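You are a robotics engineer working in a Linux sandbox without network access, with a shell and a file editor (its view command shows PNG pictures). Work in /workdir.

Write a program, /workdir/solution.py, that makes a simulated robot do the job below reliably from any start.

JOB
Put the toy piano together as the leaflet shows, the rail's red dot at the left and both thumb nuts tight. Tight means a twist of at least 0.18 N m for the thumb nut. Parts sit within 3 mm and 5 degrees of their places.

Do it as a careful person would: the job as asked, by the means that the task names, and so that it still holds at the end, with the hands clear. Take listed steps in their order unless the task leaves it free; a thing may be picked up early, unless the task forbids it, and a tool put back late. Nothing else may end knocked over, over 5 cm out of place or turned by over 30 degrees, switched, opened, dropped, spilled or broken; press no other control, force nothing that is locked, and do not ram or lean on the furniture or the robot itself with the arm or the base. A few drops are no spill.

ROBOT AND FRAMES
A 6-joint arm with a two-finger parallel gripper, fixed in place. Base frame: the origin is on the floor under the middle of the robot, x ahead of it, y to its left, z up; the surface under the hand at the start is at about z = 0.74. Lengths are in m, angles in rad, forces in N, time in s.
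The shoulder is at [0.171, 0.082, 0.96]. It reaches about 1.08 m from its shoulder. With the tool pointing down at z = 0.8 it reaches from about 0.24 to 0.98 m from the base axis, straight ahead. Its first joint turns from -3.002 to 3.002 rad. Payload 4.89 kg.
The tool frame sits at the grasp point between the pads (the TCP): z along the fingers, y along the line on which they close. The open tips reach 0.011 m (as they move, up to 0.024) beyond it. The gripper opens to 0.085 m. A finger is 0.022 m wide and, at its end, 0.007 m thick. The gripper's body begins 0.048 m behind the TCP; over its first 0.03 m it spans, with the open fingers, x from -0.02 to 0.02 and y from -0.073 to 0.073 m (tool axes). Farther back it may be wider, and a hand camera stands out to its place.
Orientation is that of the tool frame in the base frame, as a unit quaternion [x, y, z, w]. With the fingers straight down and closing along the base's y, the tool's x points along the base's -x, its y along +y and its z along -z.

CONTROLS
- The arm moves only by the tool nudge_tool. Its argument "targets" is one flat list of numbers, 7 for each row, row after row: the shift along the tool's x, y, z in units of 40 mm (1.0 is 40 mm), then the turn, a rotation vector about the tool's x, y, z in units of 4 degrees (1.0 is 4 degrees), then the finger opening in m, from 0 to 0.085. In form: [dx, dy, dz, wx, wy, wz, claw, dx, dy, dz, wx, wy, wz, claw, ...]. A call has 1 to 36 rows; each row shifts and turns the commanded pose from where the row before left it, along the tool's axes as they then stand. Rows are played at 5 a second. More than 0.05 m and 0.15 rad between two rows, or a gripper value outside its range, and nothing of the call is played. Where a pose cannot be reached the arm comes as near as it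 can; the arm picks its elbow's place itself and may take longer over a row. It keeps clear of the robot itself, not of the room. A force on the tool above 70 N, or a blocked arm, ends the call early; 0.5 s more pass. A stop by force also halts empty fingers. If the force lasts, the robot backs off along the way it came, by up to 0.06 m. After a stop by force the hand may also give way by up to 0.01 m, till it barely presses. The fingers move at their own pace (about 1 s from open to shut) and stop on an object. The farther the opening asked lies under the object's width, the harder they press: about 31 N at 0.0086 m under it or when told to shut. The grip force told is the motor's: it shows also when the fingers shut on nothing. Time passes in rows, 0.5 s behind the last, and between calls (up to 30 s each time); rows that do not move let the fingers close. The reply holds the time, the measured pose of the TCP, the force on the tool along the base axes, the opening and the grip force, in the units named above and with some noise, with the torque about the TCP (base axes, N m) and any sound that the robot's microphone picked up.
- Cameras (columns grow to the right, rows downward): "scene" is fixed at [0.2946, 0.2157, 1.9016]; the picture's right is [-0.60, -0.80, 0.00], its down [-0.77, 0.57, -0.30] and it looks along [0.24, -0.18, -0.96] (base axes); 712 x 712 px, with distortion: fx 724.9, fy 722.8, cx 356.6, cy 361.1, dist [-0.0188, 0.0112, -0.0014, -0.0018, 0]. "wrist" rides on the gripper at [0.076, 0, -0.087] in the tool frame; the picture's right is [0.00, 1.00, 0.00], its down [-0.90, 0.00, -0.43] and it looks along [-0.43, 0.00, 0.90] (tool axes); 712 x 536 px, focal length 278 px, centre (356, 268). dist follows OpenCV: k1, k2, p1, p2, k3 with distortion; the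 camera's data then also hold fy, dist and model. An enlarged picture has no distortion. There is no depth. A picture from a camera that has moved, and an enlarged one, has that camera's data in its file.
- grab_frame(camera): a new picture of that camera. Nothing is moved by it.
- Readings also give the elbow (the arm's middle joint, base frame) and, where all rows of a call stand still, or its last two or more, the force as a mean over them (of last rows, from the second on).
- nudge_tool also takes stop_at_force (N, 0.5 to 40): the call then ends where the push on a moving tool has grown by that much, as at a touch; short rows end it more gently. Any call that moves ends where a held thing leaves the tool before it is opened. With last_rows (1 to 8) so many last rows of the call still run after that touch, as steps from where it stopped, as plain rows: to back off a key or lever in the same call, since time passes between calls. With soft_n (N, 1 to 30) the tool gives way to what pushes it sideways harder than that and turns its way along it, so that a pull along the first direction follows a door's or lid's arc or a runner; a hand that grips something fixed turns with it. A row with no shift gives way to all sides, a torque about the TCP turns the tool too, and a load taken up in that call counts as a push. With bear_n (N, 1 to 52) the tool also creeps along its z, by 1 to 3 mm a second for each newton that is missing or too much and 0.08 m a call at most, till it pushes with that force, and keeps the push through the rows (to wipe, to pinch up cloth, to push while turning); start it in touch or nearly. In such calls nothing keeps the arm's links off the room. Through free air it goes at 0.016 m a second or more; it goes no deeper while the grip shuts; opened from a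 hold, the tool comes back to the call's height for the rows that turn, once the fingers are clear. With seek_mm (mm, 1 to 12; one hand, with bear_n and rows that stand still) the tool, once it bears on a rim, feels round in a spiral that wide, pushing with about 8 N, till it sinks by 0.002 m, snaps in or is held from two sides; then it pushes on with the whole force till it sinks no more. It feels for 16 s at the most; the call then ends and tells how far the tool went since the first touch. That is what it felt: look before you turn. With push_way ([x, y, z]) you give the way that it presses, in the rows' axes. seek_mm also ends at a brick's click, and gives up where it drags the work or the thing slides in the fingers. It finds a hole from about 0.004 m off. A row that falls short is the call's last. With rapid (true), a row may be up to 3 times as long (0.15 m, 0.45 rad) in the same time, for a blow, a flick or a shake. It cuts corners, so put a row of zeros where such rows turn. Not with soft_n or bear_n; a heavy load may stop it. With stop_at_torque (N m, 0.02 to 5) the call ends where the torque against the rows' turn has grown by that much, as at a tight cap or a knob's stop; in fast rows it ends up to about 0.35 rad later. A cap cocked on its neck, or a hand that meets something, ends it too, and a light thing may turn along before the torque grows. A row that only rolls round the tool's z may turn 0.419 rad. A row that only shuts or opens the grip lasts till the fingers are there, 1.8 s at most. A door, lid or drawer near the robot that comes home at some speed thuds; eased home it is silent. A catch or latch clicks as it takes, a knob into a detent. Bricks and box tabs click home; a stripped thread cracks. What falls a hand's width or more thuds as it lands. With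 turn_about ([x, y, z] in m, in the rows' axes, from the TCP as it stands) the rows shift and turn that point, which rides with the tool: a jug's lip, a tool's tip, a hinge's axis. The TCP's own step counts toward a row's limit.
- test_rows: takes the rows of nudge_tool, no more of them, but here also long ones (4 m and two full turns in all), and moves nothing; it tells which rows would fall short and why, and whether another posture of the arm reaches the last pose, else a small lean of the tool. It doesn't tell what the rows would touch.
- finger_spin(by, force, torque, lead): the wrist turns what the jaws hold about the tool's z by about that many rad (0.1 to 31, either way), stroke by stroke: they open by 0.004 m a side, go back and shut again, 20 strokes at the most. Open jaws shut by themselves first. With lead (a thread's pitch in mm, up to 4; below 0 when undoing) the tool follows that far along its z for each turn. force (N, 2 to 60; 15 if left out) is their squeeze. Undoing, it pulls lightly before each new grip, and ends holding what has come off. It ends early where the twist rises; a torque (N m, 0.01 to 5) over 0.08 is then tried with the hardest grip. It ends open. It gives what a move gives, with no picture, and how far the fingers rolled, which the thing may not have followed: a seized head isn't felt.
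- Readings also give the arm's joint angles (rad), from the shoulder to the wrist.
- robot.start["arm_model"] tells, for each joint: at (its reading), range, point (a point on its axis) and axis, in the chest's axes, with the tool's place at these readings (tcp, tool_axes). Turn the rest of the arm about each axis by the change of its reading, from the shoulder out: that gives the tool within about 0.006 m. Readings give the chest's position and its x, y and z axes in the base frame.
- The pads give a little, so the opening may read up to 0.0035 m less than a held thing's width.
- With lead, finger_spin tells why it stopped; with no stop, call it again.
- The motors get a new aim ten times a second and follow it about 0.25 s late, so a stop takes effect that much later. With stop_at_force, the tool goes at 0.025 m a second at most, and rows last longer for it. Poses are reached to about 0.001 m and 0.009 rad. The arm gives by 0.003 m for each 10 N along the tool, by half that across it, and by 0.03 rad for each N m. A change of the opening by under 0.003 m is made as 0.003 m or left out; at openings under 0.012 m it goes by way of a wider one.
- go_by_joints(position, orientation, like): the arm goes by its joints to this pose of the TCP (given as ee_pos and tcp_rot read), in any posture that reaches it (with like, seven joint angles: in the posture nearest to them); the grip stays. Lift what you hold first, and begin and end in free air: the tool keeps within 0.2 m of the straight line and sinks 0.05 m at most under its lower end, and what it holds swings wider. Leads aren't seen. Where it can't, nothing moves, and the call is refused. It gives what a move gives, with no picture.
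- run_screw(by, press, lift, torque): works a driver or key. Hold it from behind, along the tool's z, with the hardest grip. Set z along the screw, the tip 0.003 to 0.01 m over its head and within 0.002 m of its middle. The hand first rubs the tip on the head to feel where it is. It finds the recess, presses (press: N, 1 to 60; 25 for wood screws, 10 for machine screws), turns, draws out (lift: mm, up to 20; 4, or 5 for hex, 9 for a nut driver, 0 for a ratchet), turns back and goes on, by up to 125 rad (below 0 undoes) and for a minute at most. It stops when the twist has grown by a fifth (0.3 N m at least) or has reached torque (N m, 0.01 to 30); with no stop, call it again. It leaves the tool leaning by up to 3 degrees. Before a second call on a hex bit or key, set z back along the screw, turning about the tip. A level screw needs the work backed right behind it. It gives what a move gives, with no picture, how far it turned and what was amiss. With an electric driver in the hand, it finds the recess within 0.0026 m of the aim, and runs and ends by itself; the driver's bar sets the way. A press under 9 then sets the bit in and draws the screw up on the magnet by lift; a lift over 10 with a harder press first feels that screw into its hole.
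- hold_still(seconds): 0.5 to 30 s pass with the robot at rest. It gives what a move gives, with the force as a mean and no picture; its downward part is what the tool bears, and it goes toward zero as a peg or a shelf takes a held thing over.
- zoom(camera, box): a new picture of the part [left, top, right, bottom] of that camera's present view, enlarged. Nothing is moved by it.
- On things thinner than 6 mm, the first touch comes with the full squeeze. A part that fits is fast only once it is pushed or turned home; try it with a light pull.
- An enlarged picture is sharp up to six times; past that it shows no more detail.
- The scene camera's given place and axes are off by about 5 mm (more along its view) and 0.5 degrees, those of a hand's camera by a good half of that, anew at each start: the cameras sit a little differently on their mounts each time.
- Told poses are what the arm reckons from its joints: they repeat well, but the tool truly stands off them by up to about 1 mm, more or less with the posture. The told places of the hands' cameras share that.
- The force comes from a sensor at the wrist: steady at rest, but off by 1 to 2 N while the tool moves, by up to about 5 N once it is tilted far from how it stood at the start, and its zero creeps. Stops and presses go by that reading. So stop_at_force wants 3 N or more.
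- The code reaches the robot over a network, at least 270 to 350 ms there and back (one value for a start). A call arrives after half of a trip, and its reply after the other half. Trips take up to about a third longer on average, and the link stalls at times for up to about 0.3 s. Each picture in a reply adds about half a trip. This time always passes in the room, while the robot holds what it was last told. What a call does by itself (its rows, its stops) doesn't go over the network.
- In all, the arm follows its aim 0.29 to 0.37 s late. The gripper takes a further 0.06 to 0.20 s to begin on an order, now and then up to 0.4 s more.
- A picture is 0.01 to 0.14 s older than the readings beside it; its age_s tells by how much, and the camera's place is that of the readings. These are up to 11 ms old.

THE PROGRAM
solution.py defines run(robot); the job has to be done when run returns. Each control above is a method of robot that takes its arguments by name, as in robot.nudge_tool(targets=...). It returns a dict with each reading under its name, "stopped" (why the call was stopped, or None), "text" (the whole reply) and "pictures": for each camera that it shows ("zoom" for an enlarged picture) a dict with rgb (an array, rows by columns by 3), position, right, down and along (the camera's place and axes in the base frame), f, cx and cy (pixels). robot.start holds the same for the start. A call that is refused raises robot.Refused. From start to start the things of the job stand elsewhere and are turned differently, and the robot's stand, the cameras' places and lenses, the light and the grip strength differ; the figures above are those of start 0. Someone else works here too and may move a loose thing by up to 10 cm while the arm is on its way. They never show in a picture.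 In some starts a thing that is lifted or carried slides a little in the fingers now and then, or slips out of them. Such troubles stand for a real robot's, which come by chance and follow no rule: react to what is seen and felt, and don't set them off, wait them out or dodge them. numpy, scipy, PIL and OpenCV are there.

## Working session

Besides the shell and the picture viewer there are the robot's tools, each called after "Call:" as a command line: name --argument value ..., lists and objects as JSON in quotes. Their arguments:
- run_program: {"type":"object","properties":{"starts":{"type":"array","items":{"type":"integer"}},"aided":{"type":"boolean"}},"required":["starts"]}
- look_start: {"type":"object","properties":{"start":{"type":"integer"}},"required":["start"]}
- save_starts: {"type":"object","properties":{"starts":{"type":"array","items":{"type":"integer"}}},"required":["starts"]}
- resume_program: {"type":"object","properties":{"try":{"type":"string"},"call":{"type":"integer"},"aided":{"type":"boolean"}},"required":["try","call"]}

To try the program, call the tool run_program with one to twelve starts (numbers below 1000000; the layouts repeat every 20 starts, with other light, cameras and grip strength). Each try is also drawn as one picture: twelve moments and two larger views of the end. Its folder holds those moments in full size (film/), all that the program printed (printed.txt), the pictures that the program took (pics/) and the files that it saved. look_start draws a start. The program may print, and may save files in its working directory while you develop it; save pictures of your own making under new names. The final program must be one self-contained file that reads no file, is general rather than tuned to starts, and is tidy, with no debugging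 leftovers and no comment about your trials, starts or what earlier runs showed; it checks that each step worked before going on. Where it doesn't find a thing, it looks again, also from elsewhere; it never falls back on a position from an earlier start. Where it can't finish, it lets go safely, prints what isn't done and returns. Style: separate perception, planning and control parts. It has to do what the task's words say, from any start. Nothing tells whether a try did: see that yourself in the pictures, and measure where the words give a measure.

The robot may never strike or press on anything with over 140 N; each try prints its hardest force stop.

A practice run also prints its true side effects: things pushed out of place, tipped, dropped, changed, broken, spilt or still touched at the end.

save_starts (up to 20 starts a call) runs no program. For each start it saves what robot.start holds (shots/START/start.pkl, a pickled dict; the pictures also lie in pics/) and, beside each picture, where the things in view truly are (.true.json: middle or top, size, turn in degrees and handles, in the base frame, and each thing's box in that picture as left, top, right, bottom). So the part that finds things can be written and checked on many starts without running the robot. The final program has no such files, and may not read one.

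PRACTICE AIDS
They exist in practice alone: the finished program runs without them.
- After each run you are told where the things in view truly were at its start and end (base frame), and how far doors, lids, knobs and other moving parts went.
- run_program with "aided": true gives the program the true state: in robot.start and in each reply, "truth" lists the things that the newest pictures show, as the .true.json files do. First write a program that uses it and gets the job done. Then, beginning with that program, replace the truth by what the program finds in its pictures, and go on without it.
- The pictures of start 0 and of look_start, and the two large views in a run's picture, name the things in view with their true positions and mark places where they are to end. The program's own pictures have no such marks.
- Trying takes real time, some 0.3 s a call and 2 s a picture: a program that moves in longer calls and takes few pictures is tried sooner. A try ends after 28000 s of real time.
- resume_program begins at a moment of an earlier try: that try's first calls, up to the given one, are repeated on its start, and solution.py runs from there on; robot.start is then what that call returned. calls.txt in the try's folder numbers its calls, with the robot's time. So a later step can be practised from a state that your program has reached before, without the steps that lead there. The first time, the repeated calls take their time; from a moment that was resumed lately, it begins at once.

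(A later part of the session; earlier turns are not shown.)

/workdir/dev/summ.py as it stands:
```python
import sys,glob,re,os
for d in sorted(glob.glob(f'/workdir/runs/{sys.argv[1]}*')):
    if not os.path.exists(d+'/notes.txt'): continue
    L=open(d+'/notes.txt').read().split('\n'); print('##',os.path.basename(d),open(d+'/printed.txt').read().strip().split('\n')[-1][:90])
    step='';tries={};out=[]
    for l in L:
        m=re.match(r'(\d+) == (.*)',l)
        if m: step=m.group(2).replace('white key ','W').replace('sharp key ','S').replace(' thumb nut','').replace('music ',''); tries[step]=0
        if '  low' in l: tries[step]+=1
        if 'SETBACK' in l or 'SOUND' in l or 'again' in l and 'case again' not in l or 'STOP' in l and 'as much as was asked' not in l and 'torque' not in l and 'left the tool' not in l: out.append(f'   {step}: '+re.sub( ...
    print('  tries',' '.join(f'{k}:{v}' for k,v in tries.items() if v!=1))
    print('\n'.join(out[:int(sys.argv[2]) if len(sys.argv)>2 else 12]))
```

Call:
run_program --starts '[300,302,305,307,308,311,315,316]'

```text
start 300: the program ran to its end; ended at 915 s after 412 calls; force stops 0; side effects: none; picture: runs/025_start300/film.png
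truly, at the start (base frame, m): toy piano case middle [0.629, 0.025, 0.819], turned -90.0 degrees; right-notched piano key middle [0.565, -0.194, 0.757], turned -88.0 degrees; twin-notched piano key middle [0.563, 0.19, 0.757], turned -92.0 degrees; left-notched piano key middle [0.562, 0.348, 0.757], turned -88.0 degrees; right-notched piano key middle [0.563, 0.243, 0.757], turned -92.0 degrees; twin-notched piano key middle [0.566, -0.3, 0.757], turned -88.0 degrees; twin-notched piano key middle [0.562, 0.296, 0.757], turned -92.0 degrees; left-notched piano key middle [0.565, -0.141, 0.757], turned -88.0 degrees; plain piano key middle [0.565, -0.246, 0.757], turned -92.0 degrees; sharp piano key middle [0.395, 0.413, 0.754], turned 124.0 degrees; sharp piano key middle [0.588, 0.41, 0.763], turned 94.0 degrees; sharp piano key middle [0.562, 0.471, 0.763], turned -89.0 degrees; sharp piano key middle [0.389, -0.266, 0.754], turned -145.0 degrees; sharp piano key middle [0.531, -0.4, 0.763], turned -77.0 degrees; key rail middle [0.689, -0.303, 0.756], turned -84.0 degrees; music rest middle [0.678, 0.265, 0.787], turned -90.0 degrees
truly, at the end (base frame, m): toy piano case middle [0.629, 0.025, 0.819], turned -90.0 degrees; right-notched piano key middle [0.593, 0.037, 0.773], turned -90.0 degrees; twin-notched piano key middle [0.594, 0.083, 0.773], turned -90.0 degrees; left-notched piano key middle [0.562, 0.348, 0.757], turned -88.0 degrees; right-notched piano key middle [0.593, 0.107, 0.773], turned -89.0 degrees; twin-notched piano key middle [0.585, -0.052, 0.785], turned -101.0 degrees; twin-notched piano key middle [0.594, 0.013, 0.773], turned -90.0 degrees; left-notched piano key middle [0.594, 0.061, 0.773], turned -90.0 degrees; plain piano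 key middle [0.565, -0.246, 0.757], turned -92.0 degrees; sharp piano key middle [0.395, 0.413, 0.754], turned 124.0 degrees; sharp piano key middle [0.588, 0.41, 0.763], turned 94.0 degrees; sharp piano key middle [0.562, 0.471, 0.763], turned -89.0 degrees; sharp piano key middle [0.389, -0.266, 0.754], turned -145.0 degrees; sharp piano key middle [0.531, -0.4, 0.763], turned -77.0 degrees; key rail middle [0.689, -0.303, 0.756], turned -84.0 degrees; music rest middle [0.678, 0.265, 0.787], turned -90.0 degrees
Setback with the twin-notched key: the part was let go (test)
Setback with the twin-notched key: there is no twin-notched key that can be taken
Setback with the twin-notched key: there is no twin-notched key that can be taken
Setback with the twin-notched key: there is no twin-notched key that can be taken
Setback with the twin-notched key: there is no twin-notched key that can be taken
Setback with the twin-notched key: there is no twin-notched key that can be taken
Setback with the twin-notched key: there is no twin-notched key that can be taken
Setback with the twin-notched key: there is no twin-notched key that can be taken
Not done: white key 6, white key 7, white key 8, sharp key 1, sharp key 2, sharp key 3, sharp key 4, sharp key 5, rail, left thumb nut, right thumb nut, music rest

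start 302: the program ran to its end; ended at 1080 s after 507 calls; force stops 0; side effects: none; picture: runs/025_start302/film.png
truly, at the start (base frame, m): toy piano case middle [0.462, -0.491, 0.819], turned -135.0 degrees; right-notched piano key middle [0.262, -0.599, 0.757], turned -133.0 degrees; twin-notched piano key middle [0.534, -0.328, 0.757], turned -137.0 degrees; left-notched piano key middle [0.645, -0.216, 0.757], turned -133.0 degrees; right-notched piano key middle [0.571, -0.29, 0.757], turned -137.0 degrees; twin-notched piano key middle [0.174, -0.713, 0.757], turned -60.0 degrees; twin-notched piano key middle [0.609, -0.253, 0.757], turned -137.0 degrees; left-notched piano key middle [0.299, -0.562, 0.757], turned -133.0 degrees; plain piano key middle [0.225, -0.636, 0.757], turned -137.0 degrees; sharp piano key middle [0.651, -0.148, 0.763], turned 41.0 degrees; sharp piano key middle [0.75, -0.192, 0.763], turned -61.0 degrees; sharp piano key middle [0.548, -0.112, 0.754], turned 175.0 degrees; sharp piano key middle [0.099, -0.571, 0.754], turned 157.0 degrees; sharp piano key middle [0.101, -0.683, 0.763], turned 177.0 degrees; key rail middle [0.297, -0.721, 0.756], turned -135.0 degrees; music rest middle [0.668, -0.356, 0.787], turned -135.0 degrees
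truly, at the end (base frame, m): toy piano case middle [0.462, -0.491, 0.819], turned -135.0 degrees; right-notched piano key middle [0.446, -0.457, 0.773], turned -135.0 degrees; left-notched piano key middle [0.396, -0.507, 0.773], turned -135.0 degrees; twin-notched piano key middle [0.413, -0.491, 0.773], turned -135.0 degrees; twin-notched piano key middle [0.429, -0.475, 0.773], turned -135.0 degrees; left-notched piano key middle [0.463, -0.441, 0.773], turned -135.0 degrees; plain piano key middle [0.379, -0.524, 0.773], turned -135.0 degrees; sharp piano key middle [0.181, -0.537, 0.745], turned 179.0 degrees; sharp piano key middle [0.101, -0.683, 0.763], turned 177.0 degrees; key rail middle [0.297, -0.721, 0.756], turned -135.0 degrees; music rest middle [0.668, -0.356, 0.787], turned -135.0 degrees; thumb nut middle [0.872, -0.236, 0.749], turned 52.0 degrees; piano leaflet middle [0.481, -0.886, 0.873], turned -137.0 degrees
Setback with the right-notched key: the right-notched key has been moved
Setback with the left-notched key: the part was let go (test)
Setback with the sharp key: the part was let go (test)
Setback with the sharp key: the sharp key isn't where it was
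Setback with the sharp key: the sharp key isn't where it was
Setback with the sharp key: the sharp key isn't where it was
Setback with the sharp key: the sharp key isn't where it was
Setback with the sharp key: the sharp key isn't where it was
Setback with the sharp key: the sharp key isn't where it was
Setback with the sharp key: the sharp key isn't where it was
Not done: sharp key 3, sharp key 4, sharp key 5, rail, left thumb nut, right thumb nut, music rest

start 305: the program ran to its end; ended at 1329 s after 596 calls; force stops 0; side effects: none; picture: runs/025_start305/film.png
truly, at the start (base frame, m): toy piano case middle [0.629, 0.08, 0.819], turned -90.0 degrees; right-notched piano key middle [0.534, -0.144, 0.757], turned -102.0 degrees; twin-notched piano key middle [0.563, 0.245, 0.757], turned -92.0 degrees; left-notched piano key middle [0.537, 0.39, 0.757], turned -90.0 degrees; right-notched piano key middle [0.562, 0.298, 0.757], turned -92.0 degrees; twin-notched piano key middle [0.566, -0.245, 0.757], turned -88.0 degrees; twin-notched piano key middle [0.562, 0.351, 0.757], turned -92.0 degrees; left-notched piano key middle [0.565, -0.086, 0.757], turned -88.0 degrees; plain piano key middle [0.545, -0.368, 0.757], turned 0.0 degrees; sharp piano key middle [0.448, 0.477, 0.754], turned -83.0 degrees; sharp piano key middle [0.616, 0.467, 0.763], turned -1.0 degrees; sharp piano key middle [0.547, 0.498, 0.763], turned -20.0 degrees; sharp piano key middle [0.399, -0.269, 0.754], turned 151.0 degrees; sharp piano key middle [0.601, -0.358, 0.763], turned 157.0 degrees; key rail middle [0.705, -0.233, 0.756], turned -74.0 degrees; music rest middle [0.677, 0.32, 0.787], turned -90.0 degrees
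truly, at the end (base frame, m): toy piano case middle [0.629, 0.08, 0.819], turned -90.0 degrees; right-notched piano key middle [0.594, 0.091, 0.773], turned -90.0 degrees; twin-notched piano key middle [0.594, 0.138, 0.773], turned -90.0 degrees; left-notched piano key middle [0.594, 0.021, 0.773], turned -90.0 degrees; right-notched piano key middle [0.593, 0.162, 0.773], turned -90.0 degrees; twin-notched piano key middle [0.594, 0.068, 0.773], turned -90.0 degrees; twin-notched piano key middle [0.594, 0.045, 0.773], turned -90.0 degrees; left-notched piano key middle [0.594, 0.115, 0.773], turned -90.0 degrees; plain piano key middle [0.594, -0.003, 0.773], turned -90.0 degrees; sharp piano key middle [0.616, 0.033, 0.779], turned -90.0 degrees; sharp piano key middle [0.616, 0.15, 0.779], turned -90.0 degrees; sharp piano key middle [0.616, 0.127, 0.779], turned -90.0 degrees; sharp piano key middle [0.616, 0.08, 0.779], turned -90.0 degrees; sharp piano key middle [0.616, 0.056, 0.779], turned -89.0 degrees; key rail middle [0.643, 0.079, 0.79], turned -90.0 degrees; music rest middle [0.703, 0.079, 0.915], turned -90.0 degrees
Setback with the plain key: the part was let go (test)
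Setback with the sharp key: the part was let go (test)
Setback with the rail: the part was let go (test)
Setback with the thumb nut: the part was let go (test)
The piano is put together.

start 307: the program ran to its end; ended at 3180 s after 1076 calls; force stops 0; side effects: none; picture: runs/025_start307/film.png
truly, at the start (base frame, m): toy piano case middle [0.604, -0.491, 0.819], turned -135.0 degrees; right-notched piano key middle [0.369, -0.543, 0.757], turned 51.0 degrees; twin-notched piano key middle [0.675, -0.328, 0.757], turned -137.0 degrees; left-notched piano key middle [0.787, -0.216, 0.757], turned -133.0 degrees; right-notched piano key middle [0.712, -0.29, 0.757], turned -137.0 degrees; twin-notched piano key middle [0.328, -0.674, 0.757], turned -133.0 degrees; twin-notched piano key middle [0.688, -0.194, 0.755], turned -126.0 degrees; left-notched piano key middle [0.292, -0.797, 0.757], turned 116.0 degrees; plain piano key middle [0.367, -0.636, 0.757], turned -137.0 degrees; sharp piano key middle [0.818, -0.185, 0.763], turned -134.0 degrees; sharp piano key middle [0.786, -0.101, 0.745], turned -56.0 degrees; sharp piano key middle [0.917, -0.183, 0.763], turned 121.0 degrees; sharp piano key middle [0.252, -0.524, 0.754], turned -28.0 degrees; sharp piano key middle [0.216, -0.698, 0.763], turned -15.0 degrees; key rail middle [0.45, -0.75, 0.756], turned -141.0 degrees; music rest middle [0.809, -0.356, 0.787], turned -135.0 degrees
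truly, at the end (base frame, m): toy piano case middle [0.604, -0.491, 0.819], turned -135.0 degrees; right-notched piano key middle [0.587, -0.458, 0.773], turned -135.0 degrees; twin-notched piano key middle [0.554, -0.491, 0.773], turned -135.0 degrees; left-notched piano key middle [0.604, -0.441, 0.773], turned -135.0 degrees; right-notched piano key middle [0.637, -0.408, 0.773], turned -135.0 degrees; twin-notched piano key middle [0.57, -0.474, 0.773], turned -135.0 degrees; twin-notched piano key middle [0.62, -0.424, 0.773], turned -135.0 degrees; left-notched piano key middle [0.538, -0.507, 0.773], turned -135.0 degrees; plain piano key middle [0.521, -0.524, 0.773], turned -135.0 degrees; sharp piano key middle [0.645, -0.432, 0.779], turned -135.0 degrees; sharp piano key middle [0.578, -0.499, 0.779], turned -135.0 degrees; sharp piano key middle [0.775, -0.313, 0.763], turned 173.0 degrees; sharp piano key middle [0.595, -0.482, 0.779], turned -135.0 degrees; sharp piano key middle [0.629, -0.448, 0.779], turned -135.0 degrees; key rail middle [0.45, -0.75, 0.756], turned -141.0 degrees; music rest middle [0.809, -0.356, 0.787], turned -135.0 degrees
Setback with the twin-notched key: the part was let go (test)
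Setback with the twin-notched key: the part slipped out of the fingers
Setback with the sharp key: the part was let go (test)
Setback with the sharp key: the part slipped out of the fingers
Setback with the sharp key: the part slipped out of the fingers
Setback with the sharp key: the sharp key isn't where it was
Setback with the sharp key: there is no sharp key that can be taken
Setback with the sharp key: there is no sharp key that can be taken
Setback with the sharp key: the sharp key isn't where it was
Setback with the sharp key: there is no sharp key that can be taken
Setback with the sharp key: there is no sharp key that can be taken
Setback with the sharp key: there is no sharp key that can be taken
Setback with the sharp key: there is no sharp key that can be taken
Not done: sharp key 5, rail, left thumb nut, right thumb nut, music rest

start 308: the program ran to its end; ended at 1276 s after 479 calls; force stops 0; side effects: none; picture: runs/025_start308/film.png
truly, at the start (base frame, m): toy piano case middle [0.462, -0.561, 0.819], turned -135.0 degrees; right-notched piano key middle [0.332, -0.466, 0.75], turned 40.0 degrees; twin-notched piano key middle [0.52, -0.407, 0.757], turned -138.0 degrees; left-notched piano key middle [0.643, -0.283, 0.757], turned 36.0 degrees; right-notched piano key middle [0.655, -0.4, 0.757], turned 134.0 degrees; twin-notched piano key middle [0.187, -0.745, 0.757], turned -133.0 degrees; twin-notched piano key middle [0.609, -0.323, 0.757], turned -137.0 degrees; left-notched piano key middle [0.3, -0.628, 0.757], turned 37.0 degrees; plain piano key middle [0.225, -0.707, 0.757], turned -137.0 degrees; sharp piano key middle [0.729, -0.317, 0.763], turned -49.0 degrees; sharp piano key middle [0.704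, -0.228, 0.763], turned -136.0 degrees; sharp piano key middle [0.781, -0.2, 0.745], turned 68.0 degrees; sharp piano key middle [0.158, -0.832, 0.763], turned 170.0 degrees; sharp piano key middle [0.068, -0.758, 0.762], turned 28.0 degrees; key rail middle [0.26, -0.866, 0.756], turned -127.0 degrees; music rest middle [0.668, -0.427, 0.787], turned -135.0 degrees
truly, at the end (base frame, m): toy piano case middle [0.409, -0.54, 0.829], turned -113.0 degrees; right-notched piano key middle [0.385, -0.498, 0.796], turned 72.0 degrees; twin-notched piano key middle [0.396, -0.471, 0.787], turned -113.0 degrees; left-notched piano key middle [0.643, -0.283, 0.757], turned 36.0 degrees; right-notched piano key middle [0.405, -0.449, 0.787], turned -113.0 degrees; twin-notched piano key middle [0.609, -0.323, 0.757], turned -137.0 degrees; left-notched piano key middle [0.299, -0.628, 0.757], turned 37.0 degrees; sharp piano key middle [0.398, -0.341, 0.754], turned -49.0 degrees; sharp piano key middle [0.704, -0.228, 0.763], turned -136.0 degrees; sharp piano key middle [0.781, -0.2, 0.745], turned 68.0 degrees; key rail middle [0.26, -0.866, 0.756], turned -127.0 degrees; music rest middle [0.668, -0.427, 0.787], turned -135.0 degrees; thumb nut middle [0.768, -0.358, 0.756], turned 147.0 degrees; thumb nut middle [0.83, -0.305, 0.756], turned 57.0 degrees; piano kit board middle [0.454, -0.553, 0.75], turned -135.0 degrees; piano leaflet middle [0.46, -0.919, 0.873], turned -137.0 degrees
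Setback with the right-notched key: the part was let go (test)
Setback with the left-notched key: the left-notched key isn't home
Setback with the left-notched key: the left-notched key isn't home
Setback with the left-notched key: the left-notched key isn't home
Setback with the left-notched key: the case isn't where it was
Setback with the left-notched key: the part slipped out of the fingers
Setback with the left-notched key: the piano isn't where it was
Setback with the left-notched key: the piano isn't where it was
Setback with the left-notched key: the piano isn't where it was
Not done: white key 3, white key 4, white key 5, white key 6, white key 7, white key 8, sharp key 1, sharp key 2, sharp key 3, sharp key 4, sharp key 5, rail, left thumb nut, right thumb nut, music rest

start 311: the program ran to its end; ended at 1984 s after 862 calls; force stops 0; side effects: none; picture: runs/025_start311/film.png
truly, at the start (base frame, m): toy piano case middle [0.774, -0.07, 0.819], turned -90.0 degrees; right-notched piano key middle [0.709, -0.288, 0.757], turned -88.0 degrees; twin-notched piano key middle [0.709, 0.096, 0.757], turned -92.0 degrees; left-notched piano key middle [0.709, 0.254, 0.757], turned -88.0 degrees; right-notched piano key middle [0.69, 0.14, 0.757], turned -93.0 degrees; twin-notched piano key middle [0.562, -0.356, 0.748], turned 177.0 degrees; twin-notched piano key middle [0.709, 0.202, 0.757], turned -92.0 degrees; left-notched piano key middle [0.709, -0.235, 0.757], turned -88.0 degrees; plain piano key middle [0.709, -0.34, 0.757], turned -92.0 degrees; sharp piano key middle [0.571, 0.241, 0.754], turned 17.0 degrees; sharp piano key middle [0.709, 0.337, 0.763], turned -91.0 degrees; sharp piano key middle [0.709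, 0.376, 0.763], turned -89.0 degrees; sharp piano key middle [0.692, -0.412, 0.763], turned 24.0 degrees; sharp piano key middle [0.709, -0.482, 0.763], turned -89.0 degrees; key rail middle [0.82, -0.35, 0.756], turned -90.0 degrees; music rest middle [0.824, 0.17, 0.787], turned -90.0 degrees
truly, at the end (base frame, m): toy piano case middle [0.774, -0.071, 0.819], turned -90.0 degrees; right-notched piano key middle [0.739, 0.012, 0.773], turned -90.0 degrees; twin-notched piano key middle [0.739, -0.082, 0.773], turned -90.0 degrees; left-notched piano key middle [0.739, -0.129, 0.773], turned -90.0 degrees; right-notched piano key middle [0.739, -0.059, 0.773], turned -90.0 degrees; twin-notched piano key middle [0.74, -0.106, 0.773], turned -90.0 degrees; twin-notched piano key middle [0.739, -0.012, 0.773], turned -90.0 degrees; left-notched piano key middle [0.739, -0.036, 0.773], turned -90.0 degrees; plain piano key middle [0.739, -0.153, 0.773], turned -90.0 degrees; sharp piano key middle [0.762, 0.0, 0.779], turned -90.0 degrees; sharp piano key middle [0.761, -0.024, 0.779], turned -90.0 degrees; sharp piano key middle [0.762, -0.117, 0.779], turned -90.0 degrees; sharp piano key middle [0.761, -0.071, 0.779], turned -90.0 degrees; sharp piano key middle [0.762, -0.094, 0.779], turned -90.0 degrees; key rail middle [0.788, -0.071, 0.79], turned -90.0 degrees; music rest middle [0.848, -0.071, 0.915], turned 90.0 degrees
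Setback with the right-notched key: the part was let go (test)
Setback with the sharp key: the part was let go (test)
Setback with the thumb nut: the part was let go (test)
Setback with the music rest: the part was let go (test)
Setback with the music rest: the music rest isn't where it was
Setback with the music rest: the music rest isn't where it was
The piano is put together.

start 315: the program ran to its end; ended at 1107 s after 566 calls; force stops 0; side effects: none; picture: runs/025_start315/film.png
truly, at the start (base frame, m): toy piano case middle [0.427, -0.526, 0.819], turned -135.0 degrees; right-notched piano key middle [0.227, -0.635, 0.757], turned -133.0 degrees; twin-notched piano key middle [0.498, -0.363, 0.757], turned -137.0 degrees; left-notched piano key middle [0.576, -0.186, 0.757], turned -117.0 degrees; right-notched piano key middle [0.536, -0.325, 0.757], turned -137.0 degrees; twin-notched piano key middle [0.143, -0.7, 0.757], turned 60.0 degrees; twin-notched piano key middle [0.573, -0.288, 0.757], turned -137.0 degrees; left-notched piano key middle [0.264, -0.597, 0.757], turned -133.0 degrees; plain piano key middle [0.19, -0.671, 0.757], turned -137.0 degrees; sharp piano key middle [0.581, -0.066, 0.754], turned -54.0 degrees; sharp piano key middle [0.675, -0.167, 0.763], turned -107.0 degrees; sharp piano key middle [0.755, -0.215, 0.763], turned -52.0 degrees; sharp piano key middle [0.127, -0.779, 0.763], turned -102.0 degrees; sharp piano key middle [0.019, -0.72, 0.745], turned -142.0 degrees; key rail middle [0.25, -0.853, 0.756], turned 39.0 degrees; music rest middle [0.632, -0.391, 0.787], turned -135.0 degrees
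truly, at the end (base frame, m): toy piano case middle [0.427, -0.526, 0.819], turned -135.0 degrees; right-notched piano key middle [0.411, -0.493, 0.773], turned -135.0 degrees; twin-notched piano key middle [0.444, -0.46, 0.773], turned -135.0 degrees; left-notched piano key middle [0.361, -0.543, 0.773], turned -135.0 degrees; right-notched piano key middle [0.461, -0.443, 0.773], turned -135.0 degrees; twin-notched piano key middle [0.378, -0.526, 0.773], turned -135.0 degrees; twin-notched piano key middle [0.395, -0.51, 0.773], turned -135.0 degrees; left-notched piano key middle [0.427, -0.476, 0.773], turned -135.0 degrees; plain piano key middle [0.345, -0.559, 0.773], turned -135.0 degrees; sharp piano key middle [0.401, -0.534, 0.779], turned -135.0 degrees; sharp piano key middle [0.468, -0.467, 0.779], turned -135.0 degrees; sharp piano key middle [0.451, -0.484, 0.779], turned -135.0 degrees; sharp piano key middle [0.418, -0.517, 0.779], turned -135.0 degrees; sharp piano key middle [0.17, -0.503, 0.745], turned -69.0 degrees; key rail middle [0.25, -0.853, 0.756], turned 39.0 degrees; music rest middle [0.632, -0.391, 0.787], turned -135.0 degrees
Setback with the twin-notched key: the part was let go (test)
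Setback with the sharp key: the part was let go (test)
Setback with the sharp key: nudge_tool was refused: row 1 steps farther than a row can; nothing moved
Setback with the sharp key: nudge_tool was refused: row 1 steps farther than a row can; nothing moved
Setback with the sharp key: nudge_tool was refused: row 1 steps farther than a row can; nothing moved
Setback with the sharp key: nudge_tool was refused: row 1 steps farther than a row can; nothing moved
Setback with the sharp key: nudge_tool was refused: row 1 steps farther than a row can; nothing moved
Setback with the sharp key: nudge_tool was refused: row 1 steps farther than a row can; nothing moved
Setback with the sharp key: the sharp key isn't where it was
Setback with the sharp key: nudge_tool was refused: row 1 steps farther than a row can; nothing moved
Not done: sharp key 5, rail, left thumb nut, right thumb nut, music rest

start 316: the program ran to its end; ended at 1553 s after 690 calls; force stops 0; side effects: none; picture: runs/025_start316/film.png
truly, at the start (base frame, m): toy piano case middle [0.533, -0.491, 0.819], turned -135.0 degrees; right-notched piano key middle [0.434, -0.367, 0.75], turned 50.0 degrees; twin-notched piano key middle [0.604, -0.327, 0.757], turned -137.0 degrees; left-notched piano key middle [0.716, -0.216, 0.757], turned -133.0 degrees; right-notched piano key middle [0.642, -0.29, 0.757], turned -137.0 degrees; twin-notched piano key middle [0.258, -0.674, 0.757], turned -133.0 degrees; twin-notched piano key middle [0.669, -0.242, 0.757], turned 42.0 degrees; left-notched piano key middle [0.37, -0.562, 0.757], turned -133.0 degrees; plain piano key middle [0.296, -0.636, 0.757], turned -137.0 degrees; sharp piano key middle [0.748, -0.184, 0.763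], turned -134.0 degrees; sharp piano key middle [0.79, -0.145, 0.763], turned -170.0 degrees; sharp piano key middle [0.738, -0.074, 0.745], turned -77.0 degrees; sharp piano key middle [0.226, -0.707, 0.763], turned -136.0 degrees; sharp piano key middle [0.149, -0.713, 0.763], turned -73.0 degrees; key rail middle [0.368, -0.721, 0.756], turned -135.0 degrees; music rest middle [0.738, -0.356, 0.787], turned -135.0 degrees
truly, at the end (base frame, m): toy piano case middle [0.532, -0.49, 0.819], turned -135.0 degrees; right-notched piano key middle [0.516, -0.457, 0.773], turned -136.0 degrees; twin-notched piano key middle [0.549, -0.424, 0.773], turned -136.0 degrees; left-notched piano key middle [0.465, -0.507, 0.773], turned -135.0 degrees; right-notched piano key middle [0.566, -0.408, 0.773], turned -135.0 degrees; twin-notched piano key middle [0.482, -0.49, 0.773], turned -135.0 degrees; twin-notched piano key middle [0.499, -0.473, 0.773], turned -136.0 degrees; left-notched piano key middle [0.532, -0.44, 0.773], turned -135.0 degrees; plain piano key middle [0.449, -0.523, 0.773], turned -135.0 degrees; sharp piano key middle [0.573, -0.431, 0.779], turned -135.0 degrees; sharp piano key middle [0.557, -0.448, 0.779], turned -136.0 degrees; sharp piano key middle [0.489, -0.514, 0.779], turned -135.0 degrees; sharp piano key middle [0.523, -0.481, 0.779], turned -135.0 degrees; sharp piano key middle [0.506, -0.498, 0.779], turned -135.0 degrees; key rail middle [0.541, -0.5, 0.79], turned -135.0 degrees; music rest middle [0.583, -0.544, 0.915], turned -136.0 degrees
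Setback with the twin-notched key: the part was let go (test)
Setback with the sharp key: the part was let go (test)
Setback with the rail: the part was let go (test)
Setback with the thumb nut: the part was let go (test)
The piano is put together.
```

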